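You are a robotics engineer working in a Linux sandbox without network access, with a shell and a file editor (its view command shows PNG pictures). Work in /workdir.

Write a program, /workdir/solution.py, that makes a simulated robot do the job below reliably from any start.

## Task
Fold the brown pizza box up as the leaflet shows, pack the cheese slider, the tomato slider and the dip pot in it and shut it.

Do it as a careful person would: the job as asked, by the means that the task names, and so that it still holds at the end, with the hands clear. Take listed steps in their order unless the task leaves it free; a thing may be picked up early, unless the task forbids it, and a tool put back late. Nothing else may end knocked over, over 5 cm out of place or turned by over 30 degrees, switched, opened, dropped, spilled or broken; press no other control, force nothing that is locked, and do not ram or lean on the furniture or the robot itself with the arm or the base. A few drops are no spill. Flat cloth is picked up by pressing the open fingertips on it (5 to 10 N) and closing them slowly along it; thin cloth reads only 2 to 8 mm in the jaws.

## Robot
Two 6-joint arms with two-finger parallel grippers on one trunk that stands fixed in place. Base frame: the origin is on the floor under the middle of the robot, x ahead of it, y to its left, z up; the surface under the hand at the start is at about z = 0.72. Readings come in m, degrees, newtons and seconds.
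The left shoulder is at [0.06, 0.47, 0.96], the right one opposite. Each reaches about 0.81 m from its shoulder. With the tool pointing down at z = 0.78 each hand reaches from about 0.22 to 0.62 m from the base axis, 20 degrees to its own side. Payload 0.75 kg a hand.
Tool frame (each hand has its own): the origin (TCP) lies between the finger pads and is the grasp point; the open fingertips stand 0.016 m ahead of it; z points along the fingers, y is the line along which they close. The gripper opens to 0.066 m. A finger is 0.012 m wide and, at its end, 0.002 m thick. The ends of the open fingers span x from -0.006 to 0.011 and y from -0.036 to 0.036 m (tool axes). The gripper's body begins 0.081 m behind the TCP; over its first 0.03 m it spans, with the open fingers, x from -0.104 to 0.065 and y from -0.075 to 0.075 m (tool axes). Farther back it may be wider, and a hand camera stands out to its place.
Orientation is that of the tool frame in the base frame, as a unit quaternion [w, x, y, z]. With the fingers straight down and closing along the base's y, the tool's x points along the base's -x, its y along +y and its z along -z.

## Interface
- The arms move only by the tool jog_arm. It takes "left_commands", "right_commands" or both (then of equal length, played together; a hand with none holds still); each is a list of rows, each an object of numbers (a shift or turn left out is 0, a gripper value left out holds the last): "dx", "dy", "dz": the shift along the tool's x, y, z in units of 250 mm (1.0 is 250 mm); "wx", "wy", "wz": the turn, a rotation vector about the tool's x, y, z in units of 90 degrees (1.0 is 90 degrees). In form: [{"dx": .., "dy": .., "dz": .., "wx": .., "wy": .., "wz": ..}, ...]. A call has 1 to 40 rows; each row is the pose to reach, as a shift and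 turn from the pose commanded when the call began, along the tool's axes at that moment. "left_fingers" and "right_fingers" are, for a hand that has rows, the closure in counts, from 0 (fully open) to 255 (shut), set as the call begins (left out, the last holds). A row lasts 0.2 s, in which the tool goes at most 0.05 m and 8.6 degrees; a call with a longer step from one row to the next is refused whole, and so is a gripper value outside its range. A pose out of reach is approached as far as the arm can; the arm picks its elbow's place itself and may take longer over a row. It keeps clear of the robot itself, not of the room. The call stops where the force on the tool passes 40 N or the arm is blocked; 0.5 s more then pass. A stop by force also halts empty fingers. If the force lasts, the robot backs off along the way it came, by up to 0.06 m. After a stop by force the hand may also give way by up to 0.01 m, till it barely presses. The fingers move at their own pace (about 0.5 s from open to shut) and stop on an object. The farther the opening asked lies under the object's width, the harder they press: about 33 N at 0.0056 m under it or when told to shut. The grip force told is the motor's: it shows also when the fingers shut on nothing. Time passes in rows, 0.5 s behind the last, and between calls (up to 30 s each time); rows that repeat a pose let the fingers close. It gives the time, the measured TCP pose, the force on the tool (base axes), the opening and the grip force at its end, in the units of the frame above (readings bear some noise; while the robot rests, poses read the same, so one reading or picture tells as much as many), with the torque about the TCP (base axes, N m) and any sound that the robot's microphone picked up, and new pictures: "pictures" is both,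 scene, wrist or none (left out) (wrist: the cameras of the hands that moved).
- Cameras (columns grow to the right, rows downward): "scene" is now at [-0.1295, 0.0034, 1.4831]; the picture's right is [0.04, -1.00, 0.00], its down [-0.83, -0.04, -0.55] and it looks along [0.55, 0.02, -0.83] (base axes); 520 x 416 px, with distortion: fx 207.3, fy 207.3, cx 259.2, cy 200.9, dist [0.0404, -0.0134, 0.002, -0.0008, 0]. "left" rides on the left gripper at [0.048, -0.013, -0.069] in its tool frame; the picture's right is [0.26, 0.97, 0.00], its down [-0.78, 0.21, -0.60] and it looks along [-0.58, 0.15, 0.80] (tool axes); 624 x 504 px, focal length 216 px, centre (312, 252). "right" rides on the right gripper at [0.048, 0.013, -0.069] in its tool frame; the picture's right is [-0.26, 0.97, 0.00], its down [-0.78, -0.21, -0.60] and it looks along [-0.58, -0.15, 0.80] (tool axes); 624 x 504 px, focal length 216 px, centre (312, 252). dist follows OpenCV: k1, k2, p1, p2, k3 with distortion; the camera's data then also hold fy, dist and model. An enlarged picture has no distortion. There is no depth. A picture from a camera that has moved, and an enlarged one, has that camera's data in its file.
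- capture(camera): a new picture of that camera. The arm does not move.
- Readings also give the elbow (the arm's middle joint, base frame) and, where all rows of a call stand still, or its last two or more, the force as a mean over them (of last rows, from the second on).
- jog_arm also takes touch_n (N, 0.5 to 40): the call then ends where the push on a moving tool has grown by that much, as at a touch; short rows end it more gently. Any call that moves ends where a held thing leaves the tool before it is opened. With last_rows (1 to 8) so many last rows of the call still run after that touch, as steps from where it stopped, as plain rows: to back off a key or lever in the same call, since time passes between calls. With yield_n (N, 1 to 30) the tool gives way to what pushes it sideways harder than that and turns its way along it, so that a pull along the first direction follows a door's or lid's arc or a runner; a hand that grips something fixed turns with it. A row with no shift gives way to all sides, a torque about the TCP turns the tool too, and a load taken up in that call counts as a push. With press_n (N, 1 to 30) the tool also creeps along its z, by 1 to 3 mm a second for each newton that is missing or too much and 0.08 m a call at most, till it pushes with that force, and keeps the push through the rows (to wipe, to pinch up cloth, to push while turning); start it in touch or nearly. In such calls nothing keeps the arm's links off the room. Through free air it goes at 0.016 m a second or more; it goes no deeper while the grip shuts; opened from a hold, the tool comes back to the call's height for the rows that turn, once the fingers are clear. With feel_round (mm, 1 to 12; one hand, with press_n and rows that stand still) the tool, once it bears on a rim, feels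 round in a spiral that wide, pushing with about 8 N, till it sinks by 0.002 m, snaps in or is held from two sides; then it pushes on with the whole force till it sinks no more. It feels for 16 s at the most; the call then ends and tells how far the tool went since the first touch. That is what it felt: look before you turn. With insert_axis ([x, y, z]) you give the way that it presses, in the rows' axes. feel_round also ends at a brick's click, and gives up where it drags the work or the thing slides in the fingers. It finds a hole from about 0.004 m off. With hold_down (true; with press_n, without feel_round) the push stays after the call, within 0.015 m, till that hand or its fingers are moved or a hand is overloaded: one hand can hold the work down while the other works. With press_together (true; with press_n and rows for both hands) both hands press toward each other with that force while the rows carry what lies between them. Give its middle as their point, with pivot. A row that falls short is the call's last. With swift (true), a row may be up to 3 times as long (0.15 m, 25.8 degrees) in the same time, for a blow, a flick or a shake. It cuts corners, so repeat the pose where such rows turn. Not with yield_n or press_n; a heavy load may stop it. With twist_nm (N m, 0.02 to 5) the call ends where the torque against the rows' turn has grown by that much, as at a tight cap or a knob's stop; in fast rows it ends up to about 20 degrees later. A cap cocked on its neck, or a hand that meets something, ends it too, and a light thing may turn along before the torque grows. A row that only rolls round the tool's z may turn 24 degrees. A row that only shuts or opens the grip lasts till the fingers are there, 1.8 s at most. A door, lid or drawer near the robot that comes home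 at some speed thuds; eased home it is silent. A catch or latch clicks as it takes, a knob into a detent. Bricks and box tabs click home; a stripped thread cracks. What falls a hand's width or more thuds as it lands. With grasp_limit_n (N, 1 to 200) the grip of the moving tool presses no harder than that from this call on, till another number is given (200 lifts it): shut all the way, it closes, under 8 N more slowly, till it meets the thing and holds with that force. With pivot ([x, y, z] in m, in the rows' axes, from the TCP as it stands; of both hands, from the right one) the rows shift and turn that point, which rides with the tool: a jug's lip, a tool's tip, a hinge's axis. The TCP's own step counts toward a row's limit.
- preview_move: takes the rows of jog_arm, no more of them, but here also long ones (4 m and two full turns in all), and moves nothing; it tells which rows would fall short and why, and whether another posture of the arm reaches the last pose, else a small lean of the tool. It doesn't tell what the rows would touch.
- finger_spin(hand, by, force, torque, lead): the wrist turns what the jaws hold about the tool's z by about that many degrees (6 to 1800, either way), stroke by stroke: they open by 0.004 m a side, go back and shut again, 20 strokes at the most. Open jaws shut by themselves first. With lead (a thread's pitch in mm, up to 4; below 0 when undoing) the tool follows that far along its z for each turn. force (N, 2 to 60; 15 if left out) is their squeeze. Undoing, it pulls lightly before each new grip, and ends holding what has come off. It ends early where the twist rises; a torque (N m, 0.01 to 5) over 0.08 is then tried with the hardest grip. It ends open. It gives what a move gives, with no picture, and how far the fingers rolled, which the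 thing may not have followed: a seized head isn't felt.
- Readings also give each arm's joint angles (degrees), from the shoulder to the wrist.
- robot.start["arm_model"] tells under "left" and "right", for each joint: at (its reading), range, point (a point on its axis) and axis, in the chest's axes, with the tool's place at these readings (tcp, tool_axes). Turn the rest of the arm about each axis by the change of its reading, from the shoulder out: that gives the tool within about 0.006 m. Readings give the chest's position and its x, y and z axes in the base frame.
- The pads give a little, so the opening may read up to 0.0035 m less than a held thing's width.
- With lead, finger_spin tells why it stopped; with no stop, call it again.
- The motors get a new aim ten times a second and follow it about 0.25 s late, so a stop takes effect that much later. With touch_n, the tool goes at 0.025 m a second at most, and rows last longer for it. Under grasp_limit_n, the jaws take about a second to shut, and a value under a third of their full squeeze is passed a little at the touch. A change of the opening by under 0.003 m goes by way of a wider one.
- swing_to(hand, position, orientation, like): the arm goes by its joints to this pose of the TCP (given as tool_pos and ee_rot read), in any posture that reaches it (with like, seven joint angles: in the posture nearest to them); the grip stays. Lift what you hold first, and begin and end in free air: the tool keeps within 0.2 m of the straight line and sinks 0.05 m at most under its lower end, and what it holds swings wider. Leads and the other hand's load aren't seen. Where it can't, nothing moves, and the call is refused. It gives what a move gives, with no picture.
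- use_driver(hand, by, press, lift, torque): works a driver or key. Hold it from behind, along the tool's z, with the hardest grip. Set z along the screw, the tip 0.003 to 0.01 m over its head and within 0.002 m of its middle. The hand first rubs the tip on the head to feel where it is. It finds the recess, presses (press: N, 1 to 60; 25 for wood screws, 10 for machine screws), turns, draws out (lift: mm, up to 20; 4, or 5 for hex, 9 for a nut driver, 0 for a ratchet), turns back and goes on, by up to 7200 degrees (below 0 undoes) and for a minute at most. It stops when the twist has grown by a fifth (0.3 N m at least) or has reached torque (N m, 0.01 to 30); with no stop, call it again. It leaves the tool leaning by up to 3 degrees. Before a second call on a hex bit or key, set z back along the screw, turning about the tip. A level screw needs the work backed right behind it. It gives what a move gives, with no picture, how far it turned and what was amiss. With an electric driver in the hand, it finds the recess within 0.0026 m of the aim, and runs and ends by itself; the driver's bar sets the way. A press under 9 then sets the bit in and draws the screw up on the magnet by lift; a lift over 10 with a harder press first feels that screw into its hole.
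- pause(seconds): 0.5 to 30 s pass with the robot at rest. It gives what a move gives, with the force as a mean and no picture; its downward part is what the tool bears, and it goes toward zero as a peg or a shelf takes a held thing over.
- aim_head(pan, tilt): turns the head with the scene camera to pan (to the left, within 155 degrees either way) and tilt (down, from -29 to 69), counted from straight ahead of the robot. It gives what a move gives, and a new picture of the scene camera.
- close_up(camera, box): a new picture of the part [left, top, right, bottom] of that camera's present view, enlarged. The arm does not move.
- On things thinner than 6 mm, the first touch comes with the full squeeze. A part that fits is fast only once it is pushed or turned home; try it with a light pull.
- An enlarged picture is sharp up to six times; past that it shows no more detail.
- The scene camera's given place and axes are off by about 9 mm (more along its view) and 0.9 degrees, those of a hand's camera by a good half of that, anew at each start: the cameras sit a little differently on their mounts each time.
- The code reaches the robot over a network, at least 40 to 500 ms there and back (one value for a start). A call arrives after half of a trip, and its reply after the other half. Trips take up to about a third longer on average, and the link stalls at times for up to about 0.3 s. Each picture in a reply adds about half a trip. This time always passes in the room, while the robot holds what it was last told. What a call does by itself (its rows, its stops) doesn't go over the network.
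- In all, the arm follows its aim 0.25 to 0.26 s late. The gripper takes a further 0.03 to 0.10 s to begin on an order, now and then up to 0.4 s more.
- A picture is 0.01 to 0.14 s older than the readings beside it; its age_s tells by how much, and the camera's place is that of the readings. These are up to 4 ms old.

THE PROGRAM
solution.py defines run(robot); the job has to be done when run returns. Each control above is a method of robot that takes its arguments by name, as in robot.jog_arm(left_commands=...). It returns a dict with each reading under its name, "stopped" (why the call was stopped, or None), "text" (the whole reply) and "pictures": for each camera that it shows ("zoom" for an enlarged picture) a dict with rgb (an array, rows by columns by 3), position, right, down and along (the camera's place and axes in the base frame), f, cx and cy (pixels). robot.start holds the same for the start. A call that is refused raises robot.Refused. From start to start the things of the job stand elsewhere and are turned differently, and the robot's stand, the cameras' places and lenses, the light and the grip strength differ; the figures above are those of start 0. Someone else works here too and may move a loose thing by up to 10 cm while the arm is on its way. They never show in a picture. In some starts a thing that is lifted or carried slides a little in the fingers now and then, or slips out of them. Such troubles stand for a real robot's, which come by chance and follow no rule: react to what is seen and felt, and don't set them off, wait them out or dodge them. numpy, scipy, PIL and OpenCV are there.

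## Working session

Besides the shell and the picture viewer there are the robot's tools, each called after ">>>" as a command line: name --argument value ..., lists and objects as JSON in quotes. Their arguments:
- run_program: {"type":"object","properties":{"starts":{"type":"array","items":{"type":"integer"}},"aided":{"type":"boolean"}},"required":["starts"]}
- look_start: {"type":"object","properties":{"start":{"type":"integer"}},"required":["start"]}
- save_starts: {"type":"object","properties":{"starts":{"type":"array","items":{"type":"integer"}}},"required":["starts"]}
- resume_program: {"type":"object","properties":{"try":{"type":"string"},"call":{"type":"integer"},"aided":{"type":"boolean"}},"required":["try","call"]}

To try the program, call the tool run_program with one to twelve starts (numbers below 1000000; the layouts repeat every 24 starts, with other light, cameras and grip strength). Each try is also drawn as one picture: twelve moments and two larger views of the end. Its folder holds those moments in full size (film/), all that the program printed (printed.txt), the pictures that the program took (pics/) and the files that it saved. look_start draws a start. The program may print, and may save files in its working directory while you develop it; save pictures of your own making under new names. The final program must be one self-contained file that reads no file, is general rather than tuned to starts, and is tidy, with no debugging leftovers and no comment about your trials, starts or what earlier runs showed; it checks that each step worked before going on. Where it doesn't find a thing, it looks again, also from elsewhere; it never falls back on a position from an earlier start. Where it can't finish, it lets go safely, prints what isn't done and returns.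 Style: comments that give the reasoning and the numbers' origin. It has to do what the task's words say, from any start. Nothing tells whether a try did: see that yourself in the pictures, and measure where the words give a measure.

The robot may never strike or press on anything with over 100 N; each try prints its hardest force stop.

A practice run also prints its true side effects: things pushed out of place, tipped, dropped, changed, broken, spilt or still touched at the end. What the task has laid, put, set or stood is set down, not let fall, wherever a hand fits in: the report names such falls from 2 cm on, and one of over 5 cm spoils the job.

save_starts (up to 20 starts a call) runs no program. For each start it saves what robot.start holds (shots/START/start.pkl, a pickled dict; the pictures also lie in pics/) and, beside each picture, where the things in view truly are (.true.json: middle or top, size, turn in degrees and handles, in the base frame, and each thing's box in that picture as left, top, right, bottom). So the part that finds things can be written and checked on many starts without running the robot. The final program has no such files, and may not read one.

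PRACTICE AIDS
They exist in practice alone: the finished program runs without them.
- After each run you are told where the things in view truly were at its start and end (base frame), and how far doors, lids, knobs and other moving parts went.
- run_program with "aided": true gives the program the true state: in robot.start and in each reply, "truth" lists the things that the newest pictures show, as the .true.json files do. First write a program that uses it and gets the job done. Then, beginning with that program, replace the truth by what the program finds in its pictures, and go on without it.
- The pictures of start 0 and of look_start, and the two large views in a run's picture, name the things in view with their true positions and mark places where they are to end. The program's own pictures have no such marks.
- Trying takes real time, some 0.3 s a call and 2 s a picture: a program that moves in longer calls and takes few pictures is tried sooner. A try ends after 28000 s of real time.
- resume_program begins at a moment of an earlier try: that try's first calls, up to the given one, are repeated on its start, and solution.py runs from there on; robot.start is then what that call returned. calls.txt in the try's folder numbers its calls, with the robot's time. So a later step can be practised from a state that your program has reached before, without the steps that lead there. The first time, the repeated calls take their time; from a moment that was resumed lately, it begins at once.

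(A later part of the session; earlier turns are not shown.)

```bash
cd /workdir && wc -l src/*.py dev/*.py && cat src/a_head.py src/b_box.py
```

```text
   120 src/a_head.py
    99 src/b_box.py
   138 src/c_arm.py
   256 src/d_motion.py
   395 src/e_vision.py
   585 src/f_fold.py
   166 src/g_pack.py
     9 dev/build.py
    19 dev/cal1.py
    38 dev/cal2.py
    32 dev/cal3.py
   225 dev/core1.py
   246 dev/core2.py
    27 dev/crash.py
    41 dev/dry.py
    13 dev/e1.py
    31 dev/e2.py
    21 dev/e3.py
    20 dev/e4.py
    17 dev/e5.py
    33 dev/e6.py
    21 dev/e7.py
    22 dev/e8.py
    15 dev/feas.py
    58 dev/fing.py
    40 dev/fit0.py
    14 dev/fr.py
    18 dev/geo1.py
    21 dev/geo2.py
    22 dev/geo3.py
   119 dev/harness.py
    40 dev/kin.py
    21 dev/lay.py
    55 dev/lib0.py
    14 dev/load.py
    12 dev/mk.py
    13 dev/mont.py
     7 dev/rec.py
    24 dev/shot.py
    16 dev/stiff.py
    10 dev/t1.py
     8 dev/t2.py
    13 dev/t3.py
    23 dev/v1.py
    17 dev/vis0.py
  3154 total
"""Fold the pizza box, pack it and shut it.

Lengths are in mm, forces in N; hinge angles and leans are in degrees, joint angles in radians.
"""
import heapq
import itertools
import re
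from collections import namedtuple
from functools import cached_property

import cv2
import numpy as np
from scipy.ndimage import map_coordinates
from scipy.spatial.transform import Rotation

TABLE = 720.0
UP = np.array([0.0, 0.0, 1.0])
NO_FORCE = np.zeros(3)


class GiveUp(Exception):
    """A step cannot be finished."""


class Miss(Exception):
    """One attempt at a step went wrong."""


# ---------------------------------------------------------------- geometry

def norm(v):
    return np.linalg.norm(v, axis=-1)


def unit(v):
    v = np.asarray(v, float)
    return v / norm(v)[..., None]


def cos(degrees):
    return np.cos(np.radians(degrees))


def sin(degrees):
    return np.sin(np.radians(degrees))


def rot(axis, angle):
    """Rotations about the x, y or z axis (0, 1, 2) by any array of angles."""
    R = np.zeros(np.shape(angle) + (3, 3))
    i, j = (axis + 1) % 3, (axis + 2) % 3
    R[..., axis, axis] = 1
    R[..., i, i] = R[..., j, j] = np.cos(angle)
    R[..., j, i] = np.sin(angle)
    R[..., i, j] = -np.sin(angle)
    return R


def turn(vector):
    return cv2.Rodrigues(np.asarray(vector, float))[0]


def about(axis, degrees):
    """Rotations about a unit vector by any array of angles."""
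    K = np.cross(np.eye(3), axis)
    return np.eye(3) + np.multiply.outer(sin(degrees), K) + np.multiply.outer(1 - cos(degrees), K @ K)


def turn_vector(R):
    return Rotation.from_matrix(R).as_rotvec()


def frame(z, y):
    """Axes with this z, and with y as near to the given one as it can be."""
    z = unit(z)
    y = unit(y - z * np.sum(y * z, axis=-1, keepdims=True))
    return np.stack([np.cross(y, z), y, z], axis=-1)


def polygon_sides(corners):
    """Outward normals and offsets of a convex polygon's sides."""
    run = np.roll(corners, -1, axis=0) - corners
    normals = unit(np.c_[run[:, 1], -run[:, 0]])
    normals *= np.sign(np.sum(normals * (corners - corners.mean(0)), axis=1))[:, None]
    return normals, np.sum(normals * corners, axis=1)


class Slab:
    """A convex polygon with a thickness, lying on the x-y plane of the axes R at t."""

    def __init__(self, corners, thickness, R=np.eye(3), t=np.zeros(3), sides=None):
        self.corners, self.thickness, self.R, self.t = np.asarray(corners, float), thickness, R, t
        self.normals, self.offsets = sides or polygon_sides(self.corners)

    def world(self, points):
        return np.asarray(points, float) @ self.R.T + self.t

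    def distance(self, points, sideways=False):
        """Negative inside: how far it is to the nearest face, or to the nearest side."""
        p = (points - self.t) @ self.R
        aside = (p[..., :2] @ self.normals.T - self.offsets).max(-1)
        above = abs(p[..., 2] - self.thickness / 2) - self.thickness / 2
        outside = np.hypot(np.maximum(aside, 0), np.maximum(above, 0))
        return np.where(outside > 0, outside, aside if sideways else np.maximum(aside, above))

    def range_along(self, eye, rays):
        """How far each ray from the eye goes before it enters the slab; inf for a miss."""
        normals = np.r_[np.c_[self.normals, 0 * self.offsets], [UP, -UP]]
        room = np.r_[self.offsets, self.thickness, 0] - normals @ ((eye - self.t) @ self.R)
        rate = rays @ self.R @ normals.T
        crossing = room / np.where(abs(rate) < 1e-9, 1e-9, rate)
        enters = np.where(rate <= -1e-9, crossing, 0).max(-1)
        leaves = np.where(rate > -1e-9, crossing, np.inf).min(-1)
        return np.where(enters < leaves, enters, np.inf)


def rectangle(x0, x1, y0, y1):
    return [(x0, y0), (x1, y0), (x1, y1), (x0, y1)]


# ---------------------------------------------------------------- the box
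# The flat blank, measured in pictures of it: u runs from the middle of the base to the front wall,
# v to the left of that. A '+' or '-' in a panel's name is the sign of its v.

CARD = 3.0
Panel = namedtuple('Panel', 'parent hinge outward reach corners')


def mirrored(half):
    return half + [(u, -v) for u, v in reversed(half)]


def make_panels():
    panels = {
        'base': Panel(None, None, None, 0, rectangle(-91.7, 91.5, -96.5, 96.5)),
        'front wall': Panel('base', (91.5, 0), (1, 0), 55.0, rectangle(91.5, 146.5, -98, 98)),
        'wall top': Panel('front wall', (146.5, 0), (1, 0), 6.8, rectangle(146.5, 153.3, -94, 94)),
        'inner wall': Panel('wall top', (153.3, 0), (1, 0), 51.5, rectangle(153.3, 204.8, -94, 94)),
        'back wall': Panel('base', (-91.7, 0), (-1, 0), 55.2, rectangle(-146.9, -91.7, -98, 98)),
        'lid': Panel('back wall', (-146.9, 0), (-1, 0), 172.9, rectangle(-319.8, -146.9, -92, 92)),
        'flap': Panel('lid', (-319.8, 0), (-1, 0), 47.2, mirrored([(-319.8, 88), (-367, 78)])),
    }
    for s, tag in ((1, '+'), (-1, '-')):
        panels['side' + tag] = Panel('base', (0, s * 96.5), (0, s), 55.2,
                                     rectangle(-88.2, 88.2, s * 96.5, s * 151.7))
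        for e, end in ((1, 'front'), (-1, 'back')):
            ear = [(88.2, 99), (147, 99), (147, 140), (129, 150.2), (88.2, 150.2)]
            panels[f'{end} ear{tag}'] = Panel('side' + tag, (e * 88.2, s * 124.6), (e, 0), 58.8,
                                              [(e * u, s * v) for u, v in ear])
        wing = [(-150, 92), (-158, 108), (-172, 121), (-204, 135.6), (-292, 135.6), (-312, 92)]
        panels['wing' + tag] = Panel('lid', (-248, s * 92), (0, s), 43.6, [(u, s * v) for u, v in wing])
    return panels


PANELS = make_panels()
SIDES = {name: polygon_sides(np.array(p.corners, float)) for name, p in PANELS.items()}


class Crease(namedtuple('Crease', 'middle out up along')):
    """A crease in the room: its panel starts out along 'out' and folds toward 'up'."""

    def radial(self, angle):
        return self.out * cos(angle) + self.up * sin(angle)

    def normal(self, angle):
        return self.radial(angle + 90)

    def point(self, angle, radius, along=0.0):
        """A point on the panel's outer face."""
        return self.middle + self.radial(angle) * radius - self.normal(angle) * CARD / 2 + self.along * along


class Box:
    """Where the box is: x, y and heading of the blank, the panel that lies on the table, all hinge angles.

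    While it is carried, 'tip' turns all of it nose down about the back wall's foot.
    """

    def __init__(self, place, ground='base', angles=None, tip=0.0):
        self.place = np.array(place, float)
        self.ground = ground
        self.angles = dict.fromkeys(PANELS, 0.0) | (angles or {})
        flat = {'base': (np.eye(3), np.zeros(3))}
        for name, panel in PANELS.items():
            if panel.parent:
                hinge = np.r_[panel.hinge, CARD / 2]
                fold = turn(np.array([panel.outward[1], -panel.outward[0], 0]) * np.radians(self.angles[name]))
                R, t = flat[panel.parent]
                flat[name] = R @ fold, t + R @ (hinge - fold @ hinge)
        heading, foot = rot(2, np.radians(self.place[2])), np.r_[PANELS['back wall'].hinge, CARD / 2]
        tipped = heading @ rot(1, np.radians(tip))
        R0 = tipped @ flat[ground][0].T
        t0 = np.r_[self.place[:2], TABLE] + (heading - tipped) @ foot - R0 @ flat[ground][1]
        self.slabs = {name: Slab(PANELS[name].corners, CARD, R0 @ R, t0 + R0 @ t, SIDES[name])
                      for name, (R, t) in flat.items()}

    def folded(self, angles):
        return Box(self.place, self.ground, self.angles | angles)

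    def moved(self, place):
        return Box(place, self.ground, self.angles)

    def at(self, u, v, height=CARD, panel=None):
        return self.slabs[panel or self.ground].world([u, v, height])

    def axes(self, panel=None):
        """The u, v and inward directions of a panel."""
        return self.slabs[panel or self.ground].R.T

    def crease(self, name):
        panel = PANELS[name]
        parent = self.slabs[panel.parent]
        out, up = parent.R[:, :2] @ panel.outward, parent.R[:, 2]
        return Crease(parent.world(np.r_[panel.hinge, CARD / 2]), out, up, np.cross(up, out))

    def solids(self, *but):
        return [slab for name, slab in self.slabs.items() if name not in but]
```

```bash
cd /workdir && cat src/c_arm.py src/d_motion.py
```

```text
# ---------------------------------------------------------------- the arms
# Link lengths and joint ranges are those of robot.start['arm_model'].

UPPER_ARM = np.array([59.55, 0.0, 300.0])
FOREARM, HAND = 300.0, 199.7
TOOL_IN_WRIST = np.array([[0.0, 0, 1], [0, 1, 0], [-1, 0, 0]])
JOINT_AXES = (2, 1, 1, 0, 1, 0)
# The elbow is kept off full stretch and the wrist off straight, where small moves need big joint turns.
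JOINT_RANGE = np.radians([[-170, 170], [-100, 68], [14, 172], [-170, 170], [12, 120], [-170, 170]])
TIP = np.array([3.3, 0.0, 15.5])     # between the fingers' ends, in the tool frame
FULL_GAP = 66.0

# The joints are springs (N m a radian) with friction: a fixed part (N m) and a share of the load.
# Fitted to how far the readings trail the commands, free and pressing.
STIFFNESS = np.array([65.0, 270, 230, 45, 60, 15])
DRY_FRICTION = np.array([0.32, 0.1, 0.3, 0.08, 0.08, 0.07])
LOAD_FRICTION = 0.36

# The hand as balls (x, y, z, radius) in the tool frame: rail, both cameras, motor and wrist.
HAND_BALLS = np.array(
    [(x, y, -86, 16) for x in (-21, 9) for y in (-60, -36, -12, 12, 36, 60)]
    + [(53, 13, -83, 15), (53, -13, -83, 15), (34, 0, -92, 16), (-58, 0, -106, 22), (-88, 0, -117, 31),
       (0, 22, -120, 30), (0, -22, -120, 30), (0, 0, -160, 35), (0, 0, -200, 36)], float)
# One finger likewise, y counted from its end's inner face; the first ball is the part that does the touching.
FINGER_BALLS = np.array([(2.7, 3, 8, 5), (1.7, 6.5, -5, 8), (0.6, 10, -19, 11), (-0.5, 14, -34, 14),
                         (12, 17.5, -44, 12), (-14, 17.5, -44, 12), (-1.6, 17, -62, 16)], float)
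FINGER_COUNT = 2 * len(FINGER_BALLS)
RADII = np.r_[np.repeat(FINGER_BALLS[:, 3], 2), HAND_BALLS[:, 3], [32] * 6, [40] * 4]

# The plate that carries both shoulders overhangs the table, lower than the box's walls stand; measured in pictures.
PLATE = Slab(rectangle(-250, 170, -600, 600), 73, t=np.array([0, 0, 760.0]))
TABLE_TOP = Slab(rectangle(-2000, 2000, -2000, 2000), 500, t=np.array([0, 0, TABLE - 500]))

Way = namedtuple('Way', 'tip R force step', defaults=(NO_FORCE, 10.0))


def chain(shoulder, q):
    """For any array of postures: joint axes, points on them, the tip and the tool's axes."""
    R = np.broadcast_to(np.eye(3), q.shape[:-1] + (3, 3))
    p = np.broadcast_to(shoulder, q.shape[:-1] + (3,))
    axes, points = [], []
    links = {1: UPPER_ARM, 2: np.array([FOREARM, 0, 0]), 5: np.array([HAND, 0, 0])}
    for j, axis in enumerate(JOINT_AXES):
        axes.append(R[..., axis])
        points.append(p)
        R = R @ rot(axis, q[..., j] - (np.pi / 2 if j == 2 else 0))
        if j in links:
            p = p + R @ links[j]
    R = R @ TOOL_IN_WRIST
    return np.stack(axes, -2), np.stack(points, -2), p + R @ TIP, R


def finger_counts(gap):
    """Closure counts for an opening; the linkage is slightly curved."""
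    return int(round(np.interp(gap, [0, 24, 45, FULL_GAP], [255, 160, 80, 0])))


class Arm:
    """One arm. Postures are true joint angles: the readings plus the offsets found by calibration."""

    def __init__(self, name):
        side = 1 if name == 'left' else -1
        self.name = name
        self.shoulder = np.array([60.0, 470.0 * side, 960.0])
        self.signs = np.array([-1, 1, 1, -1, 1, -1]) if side > 0 else np.ones(6)
        self.offsets = np.zeros(6)
        self.q = self.read = self.sent = self.mount = None     # aim, reading, last command, camera place
        self.sliding = np.zeros(6)                             # which way each joint's friction was last taken up
        self.force = NO_FORCE
        self.gap, self.holding = FULL_GAP, False

    def pose(self, q=None):
        return chain(self.shoulder, self.q if q is None else q)[2:]

    def measured(self):
        return self.read + self.offsets

    def solve(self, tip, R):
        """The elbow-up, wrist-down posture for any array of poses; nan where out of reach."""
        wrist_R = R @ TOOL_IN_WRIST.T
        w = tip - R @ TIP - wrist_R[..., 0] * HAND - self.shoulder
        r, d = np.hypot(w[..., 0], w[..., 1]), norm(w)
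        upper, crank = norm(UPPER_ARM), np.arctan2(UPPER_ARM[0], UPPER_ARM[2])
        c = (upper ** 2 + d ** 2 - FOREARM ** 2) / (2 * upper * d)
        raised = np.pi / 2 - np.arctan2(w[..., 2], r) - np.arccos(np.where(abs(c) < 1, c, np.nan))
        q0, q1 = np.arctan2(w[..., 1], w[..., 0]), raised - crank
        q2 = np.arctan2(r - upper * np.sin(raised), w[..., 2] - upper * np.cos(raised)) % (2 * np.pi) - q1
        M = np.swapaxes(rot(2, q0) @ rot(1, q1 + q2 - np.pi / 2), -1, -2) @ wrist_R
        return np.stack([q0, q1, q2, np.arctan2(M[..., 1, 0], -M[..., 2, 0]),
                         np.arccos(np.clip(M[..., 0, 0], -1, 1)), np.arctan2(M[..., 0, 1], M[..., 0, 2])], -1)

    def balls(self, q=None, gap=None):
        """Centres of the balls that cover fingers, hand, forearm and upper arm."""
        _, points, tip, R = chain(self.shoulder, self.q if q is None else q)
        fingers = np.repeat(FINGER_BALLS[:, :3], 2, axis=0)
        fingers[:, 1] += (self.gap if gap is None else gap) / 2
        fingers[1::2, 1] *= -1
        hand = (np.r_[fingers, HAND_BALLS[:, :3]] - TIP) @ np.swapaxes(R, -1, -2) + tip[..., None, :]
        shoulder, elbow, wrist = (points[..., j, None, :] for j in (1, 2, 4))
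        return np.concatenate([hand, wrist + (elbow - wrist) * np.linspace(1 / 6, 1, 6)[:, None],
                               elbow + (shoulder - elbow) * np.linspace(0.15, 0.6, 4)[:, None]], -2)

    def command_for(self, q, force):
        """The TCP pose to command so that the soft joints come to rest at q, pushing with that force."""
        axes, points, tip, R = chain(self.shoulder, q)
        elbow, wrist = points[2], points[4]
        masses = ((1, 0.8, points[1] + (elbow - points[1]) * 0.7), (2, 0.8, elbow + (wrist - elbow) * 0.55),
                  (4, 0.4, wrist + (tip - wrist) * 0.23), (5, 0.6, tip + R @ [-18, 0, -115]))
        weight = sum(np.cross(axes, (at - points) / 1000) @ UP * 9.81 * kg * (np.arange(6) <= last)
                     for last, kg, at in masses)
        push = np.cross(axes, (tip - points) / 1000) @ force
        friction = DRY_FRICTION + LOAD_FRICTION * abs(weight + push)
        # What the robot's own weight compensation leaves over grows with the shoulder's load.
        load = -weight[1]
        sag = np.radians([0, -0.15 * (load - 6), 0.08 * (load - 7), 0.3, -0.1 * (load - 7), -0.2])
        tip, R = self.pose(q - self.offsets + sag + (push + friction * self.sliding) / STIFFNESS)
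        return tip - R @ TIP, R


def joint_room(q):
    """Degrees left to the nearest end of a joint's range."""
    room = np.degrees(np.minimum(q - JOINT_RANGE[:, 0], JOINT_RANGE[:, 1] - q).min(-1))
    return np.nan_to_num(room, nan=-99)


def clearance(balls, solids, skip=0):
    """Least distance from the balls, but for the first 'skip', to any of the solids."""
    least = np.full(balls.shape[:-2], 999.0)
    for solid in solids:
        least = np.minimum(least, (solid.distance(balls[..., skip:, :]) - RADII[skip:]).min(-1))
    return least


def arm_to_arm(a, b):
    squares = (a ** 2).sum(-1)[..., :, None] + (b ** 2).sum(-1)[..., None, :] - 2 * a @ np.swapaxes(b, -1, -2)
    return (np.sqrt(np.maximum(squares, 0)) - RADII[:, None] - RADII).min((-1, -2))


# ---------------------------------------------------------------- moving

Plan = namedtuple('Plan', 'score arm R index tips q balls')


def tilted(toward, lean, side, roll=0.0):
    """Tool axes with the wrist leaning 'toward' and to the left of that; at roll 0 the jaws close that way."""
    across = np.cross(UP, toward)
    z = -unit(UP + np.multiply.outer(np.tan(np.radians(lean)), toward)
              + np.multiply.outer(np.tan(np.radians(side)), across))
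    return frame(z, np.cross(z, across)) @ rot(2, np.radians(roll))


def resting_height(R):
    """How far above a level surface the middle of the tilted 10 x 4 mm tip is when it touches."""
    return 4.9 * abs(R[..., 2, 0]) + 2 * abs(R[..., 2, 1])


class Mover:
    """Plays paths on the robot and finds paths that keep clear of the room and the other arm."""

    def __init__(self, robot):
        self.robot = robot
        self.left, self.right = self.arms = Arm('left'), Arm('right')
        self.rng = np.random.default_rng(0)
        self.box = None
        self.things = {}        # everything on the table but the box, as slabs
        self.heard = ''
        self.take(robot.start)
        for arm in self.arms:
            arm.q, arm.sent = arm.measured(), self.tool_reading(arm)

    def other(self, arm):
        return self.right if arm is self.left else self.left

    def tool_reading(self, arm):
        w, x, y, z = self.reply[arm.name + '_ee_rot']
        return np.array(self.reply[arm.name + '_tool_pos']) * 1000, Rotation.from_quat([x, y, z, w]).as_matrix()

    def opening(self, arm):
        return self.reply[arm.name + '_finger_gap'] * 1000

    def take(self, reply):
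        """Note a reply. Joint readings are rounded to 0.1 degrees, so the finer tool reading sharpens them."""
        self.reply = reply
        self.heard += reply['text']
        for arm in self.arms:
            q = np.radians(np.delete(reply[arm.name + '_joint angles'], 2)) * arm.signs
            p, R = self.tool_reading(arm)
            axes, points, tip, R_joints = chain(arm.shoulder, q)
            tcp = tip - R_joints @ TIP
            rates = np.r_[np.cross(axes, tcp - points).T / 0.1, axes.T / 0.0012, np.eye(6) / 0.0005]
            misses = np.r_[(p - tcp) / 0.1, turn_vector(R @ R_joints.T) / 0.0012, np.zeros(6)]
            arm.read = q + np.linalg.lstsq(rates, misses, rcond=None)[0]
        return reply

    def play(self, paths, gaps=None, **options):
        """Run lists of (posture, force), one row each, on one or both arms."""
        count = max(len(path) for path in paths.values())
        poses = {}
        for arm, path in paths.items():
            poses[arm] = []
            for q, force in path + path[-1:] * (count - len(path)):
                axes, points, tip, _ = chain(arm.shoulder, q)
                # Friction acts against the way each joint goes; a growing push sinks in by 0.25 mm a newton.
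                sink = 0.25 * force * max(1 - norm(arm.force) / max(norm(force), 1e-6), 0)
                shift = q - arm.q + np.linalg.solve(np.c_[np.cross(axes, tip - points), axes].T, np.r_[sink, 0, 0, 0])
                arm.sliding = np.clip(arm.sliding + shift / np.radians(0.08), -1, 1)
                arm.q, arm.force = q, force
                poses[arm].append(arm.command_for(q, force))
        for arm, gap in (gaps or {}).items():
            arm.gap = gap
            options[arm.name + '_fingers'] = finger_counts(gap)
        slides = 0
        while poses[arm]:
            poses = {arm: seq[1:] for arm, seq in self.legal_rows(poses).items()}
            for arm, seq in poses.items():
                p0, R0 = arm.sent
                options[arm.name + '_commands'] = [
                    dict(zip(('dx', 'dy', 'dz', 'wx', 'wy', 'wz'),
                             np.r_[(p - p0) @ R0 / 250, turn_vector(R0.T @ R) / (np.pi / 2)].tolist()))
                    for p, R in seq[:40]]
            stopped = self.take(self.robot.jog_arm(**options))['stopped']
            for arm, seq in poses.items():
                arm.sent = self.tool_reading(arm) if stopped else seq[:40][-1]
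            # Open jaws that slide off a panel are taken for a lost hold; that is no reason to stop.
            slid = re.search(r'row (\d+) \((\w+) hand\): the held thing left', stopped or '')
            if stopped and not (slid and not getattr(self, slid[2]).holding):
                for arm in paths:
                    arm.q, arm.force = arm.measured(), NO_FORCE
                raise Miss(stopped)
            slides += bool(slid)
            poses = {arm: seq[int(slid[1]) - (slides < 4) if slid else 40:] for arm, seq in poses.items()}
            for arm in paths:
                if f'{arm.name} hand out of reach' in self.reply['text'] and not poses[arm] and (
                        norm(arm.pose(arm.measured())[0] - arm.pose()[0]) > 9 + norm(arm.force)):
                    self.settle(arm)
                    raise Miss(f'the {arm.name} hand fell short')

    @staticmethod
    def legal_rows(poses):
        """The last commanded pose and these, with more between where a row would pass 50 mm or 8.6 degrees."""
        rows = {arm: [arm.sent] for arm in poses}
        for goals in zip(*poses.values()):
            steps = [(seq[-1], p - seq[-1][0], turn_vector(seq[-1][1].T @ R))
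                     for seq, (p, R) in zip(rows.values(), goals)]
            parts = int(max(max(norm(d) / 48, np.degrees(norm(w)) / 8.4) for _, d, w in steps)) + 1
            for seq, ((p, R), d, w) in zip(rows.values(), steps):
                seq += [(p + d * i / parts, R @ turn(w * i / parts)) for i in range(1, parts + 1)]
        return rows

    def straight(self, arm, ways):
        """Rows that take the tip through the ways in straight lines."""
        (tip, R), force, rows = arm.pose(), arm.force, []
        for way in ways:
            w = turn_vector(R.T @ way.R)
            count = max(1, int(np.ceil(max(norm(way.tip - tip) / way.step, np.degrees(norm(w)) / 6,
                                           norm(way.force - force) / 6) - 1e-6)))
            for f in np.arange(1, count + 1) / count:
                q = arm.solve(tip + (way.tip - tip) * f, R @ turn(w * f))
                if joint_room(q) < -9 or abs(q - (rows[-1][0] if rows else arm.q)).max() > 1:
                    raise Miss(f'the {arm.name} arm cannot follow its path')
                rows.append((q, force + (way.force - force) * f))
            tip, R, force = way.tip, way.R, way.force
        return rows

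    def move(self, arm, *ways, gap=None, rest=0, **options):
        """Move one hand. If the other presses on the box, it leans against half of the sideways push."""
        rows = self.straight(arm, ways or [Way(*arm.pose(), arm.force)])
        paths = {arm: rows + rows[-1:] * rest}
        holder = self.other(arm)
        if holder.force[2] < 0 and any(force.any() for _, force in rows):
            paths[holder] = [(holder.q, np.r_[-force[:2] / 2, holder.force[2]]) for _, force in rows]
        self.play(paths, None if gap is None else {arm: gap}, **options)

    def settle(self, arm):
        """In free air: put what the arm is off its aim into the next commands."""
        arm.q = arm.measured()
        arm.sent = arm.command_for(arm.q, arm.force)

    def room(self):
        return [PLATE, *self.things.values()]

    def rate(self, arm, R, tips, gap, boxes, touched=(), cost=0.0, keep=30):
        """The best of many strokes, whose tip passes tips[:, k] with axes R or R[:, k] while the box is boxes[k].

        The fingers may touch the named panels and come down to the table; all else should stay 25 mm off.
        """
        q = arm.solve(tips, R if R.ndim == 4 else R[:, None])
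        room = joint_room(q).min(1)
        smooth = abs(np.diff(q, axis=1, prepend=q[:, :1])).max((1, 2)) < 2.2
        index = np.flatnonzero((room > 0) & smooth)
        q, cost = q[index], np.broadcast_to(cost, len(R))[index]
        balls = arm.balls(q, gap)
        clear = np.minimum(clearance(balls, self.room()), clearance(balls, [TABLE_TOP], FINGER_COUNT)).min(1)
        near = clear < 40       # the robot refuses commands that meet its plate, and those lack the offsets
        clear[near] = np.minimum(clear[near], clearance(arm.balls(q[near] - arm.offsets, gap), [PLATE]).min(1) + 2)
        for k, box in enumerate(boxes):
            at = balls[:, min(k, q.shape[1] - 1)]
            clear = np.minimum(clear, clearance(at, box.solids(), FINGER_COUNT))
            clear = np.minimum(clear, clearance(at, box.solids(*touched), 2) + 10)
        score = (np.minimum(clear, 25) + 3 * np.minimum(clear - 10, 0) + 0.5 * np.minimum(room[index], 15)
                 - cost - 1.5 * abs(q[:, 0] - arm.q).max(1))
        return [Plan(score[i], arm, R[index[i]], index[i], tips[index[i]], q[i], balls[i])
                for i in np.argsort(-score)[:keep] if clear[i] > 3]

    @staticmethod
    def pair(first, second):
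        """The best two plans, one of each list, that also keep the arms apart: score and both plans."""
        best = -np.inf, None, None
        scores, balls = np.array([b.score for b in second]), np.array([b.balls for b in second], np.float32)
        for a in first if second else ():
            hopeful = np.flatnonzero(a.score + scores + 30 > best[0])
            if len(hopeful):
                apart = arm_to_arm(a.balls.astype(np.float32), balls[hopeful, :, None]).min((1, 2))
                total = a.score + scores[hopeful] + np.minimum(apart, 30) + 3 * np.minimum(apart - 15, 0)
                total[apart < 6] = -np.inf
                if total.max() > best[0]:
                    best = total.max(), a, second[hopeful[total.argmax()]]
        return best

    def free_space(self, arm, q, gap):
        balls = arm.balls(q, gap)
        solids = self.room() + [TABLE_TOP] + (self.box.solids() if self.box else [])
        return np.minimum(clearance(balls, solids), arm_to_arm(balls, self.other(arm).balls()) - 5)

    def route(self, arm, goal, gap):
        """Postures from here to the goal with straight, free joint moves between them; None if none is found."""
        nodes = [arm.q, goal]
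        for q in (arm.q, goal):
            tip, R = arm.pose(q)
            home = unit((arm.shoulder - tip) * [1, 1, 0])
            nodes += [arm.solve(tip + shift, R) for d in (25, 60, 130)
                      for shift in (UP * d, -R[:, 2] * d, (UP + home) * d)]
            spread = tip + UP * 130 + home * 60 + self.rng.normal(0, 70, (25, 3))
            nodes += list(arm.solve(spread, Rotation.from_rotvec(self.rng.normal(0, 0.3, (25, 3))).as_matrix() @ R))
        nodes = np.array(nodes[:2] + [q for q in nodes[2:] if joint_room(q) > 0])
        tips, space = arm.pose(nodes)[0], self.free_space(arm, nodes, gap)

        def length(i, j):
            return max(norm(tips[i] - tips[j]) / 45, np.degrees(abs(nodes[i] - nodes[j]).max()) / 8)

        def free(i, j):
            f = np.linspace(0, 1, int(3 * length(i, j)) + 3)
            wanted = np.minimum(20, np.minimum(space[i] + 12 * f * length(i, j) / 4,
                                               space[j] + 12 * (1 - f) * length(i, j) / 4) - 2)
            return (self.free_space(arm, nodes[i] + f[:, None] * (nodes[j] - nodes[i]), gap) > wanted).all()

        queue, done = [(0.0, 0.0, [0])], set()
        while queue:
            _, so_far, path = heapq.heappop(queue)
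            if path[-1] in done or (len(path) > 1 and not free(*path[-2:])):
                continue
            if path[-1] == 1:
                return nodes[path]
            done.add(path[-1])
            for j in range(len(nodes)):
                if j not in done and (j == 1 or space[j] > 15):
                    total = so_far + length(path[-1], j) + 1
                    heapq.heappush(queue, (total + length(j, 1), total, path + [j]))
        return None

    def fly(self, arm, tip, R, gap=None, **options):
        """Take a free hand to a pose, sending the other one out of the way if it has to."""
        goal = arm.solve(tip, R)
        if joint_room(goal) < -9:
            raise Miss(f'a place is out of reach of the {arm.name} arm')
        other, widest = self.other(arm), max(arm.gap, gap or 0)
        crowded = arm_to_arm(arm.balls(goal, widest), other.balls()) < 30 and not other.force.any()
        postures = None if crowded else self.route(arm, goal, widest)
        if postures is None and not other.force.any() and norm(other.pose()[0] - self.parking(other)) > 30:
            self.park(other)
        if postures is None:
            postures = self.route(arm, goal, widest)
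        if postures is None:
            raise Miss(f'no free way for the {arm.name} arm')
        rows = []
        for a, b in zip(postures, postures[1:]):
            tips, axes = arm.pose(a + np.linspace(0, 1, 11)[:, None] * (b - a))
            turns = np.degrees(norm(turn_vector(np.swapaxes(axes[:-1], 1, 2) @ axes[1:])))
            count = int(10 * max(norm(np.diff(tips, axis=0)).max() / 40, turns.max() / 7.5)) + 1
            rows += [(a + (b - a) * f, NO_FORCE) for f in np.r_[np.arange(1, count + 1) / count, 1]]
        self.play({arm: rows}, None if gap is None else {arm: gap}, **options)
        self.settle(arm)

    @staticmethod
    def parking(arm):
        """Well above the table and off to the arm's own side."""
        return np.array([300.0, arm.shoulder[1] * 0.75, 1060.0])

    def park(self, arm):
        R = tilted(np.array([0.0, 1.0, 0.0]), np.zeros(12), np.zeros(12), np.arange(12) * 30.0)
        tips = np.broadcast_to(self.parking(arm), (12, 1, 3))
        self.fly(arm, self.parking(arm), self.rate(arm, R, tips, arm.gap, [])[0].R)
```

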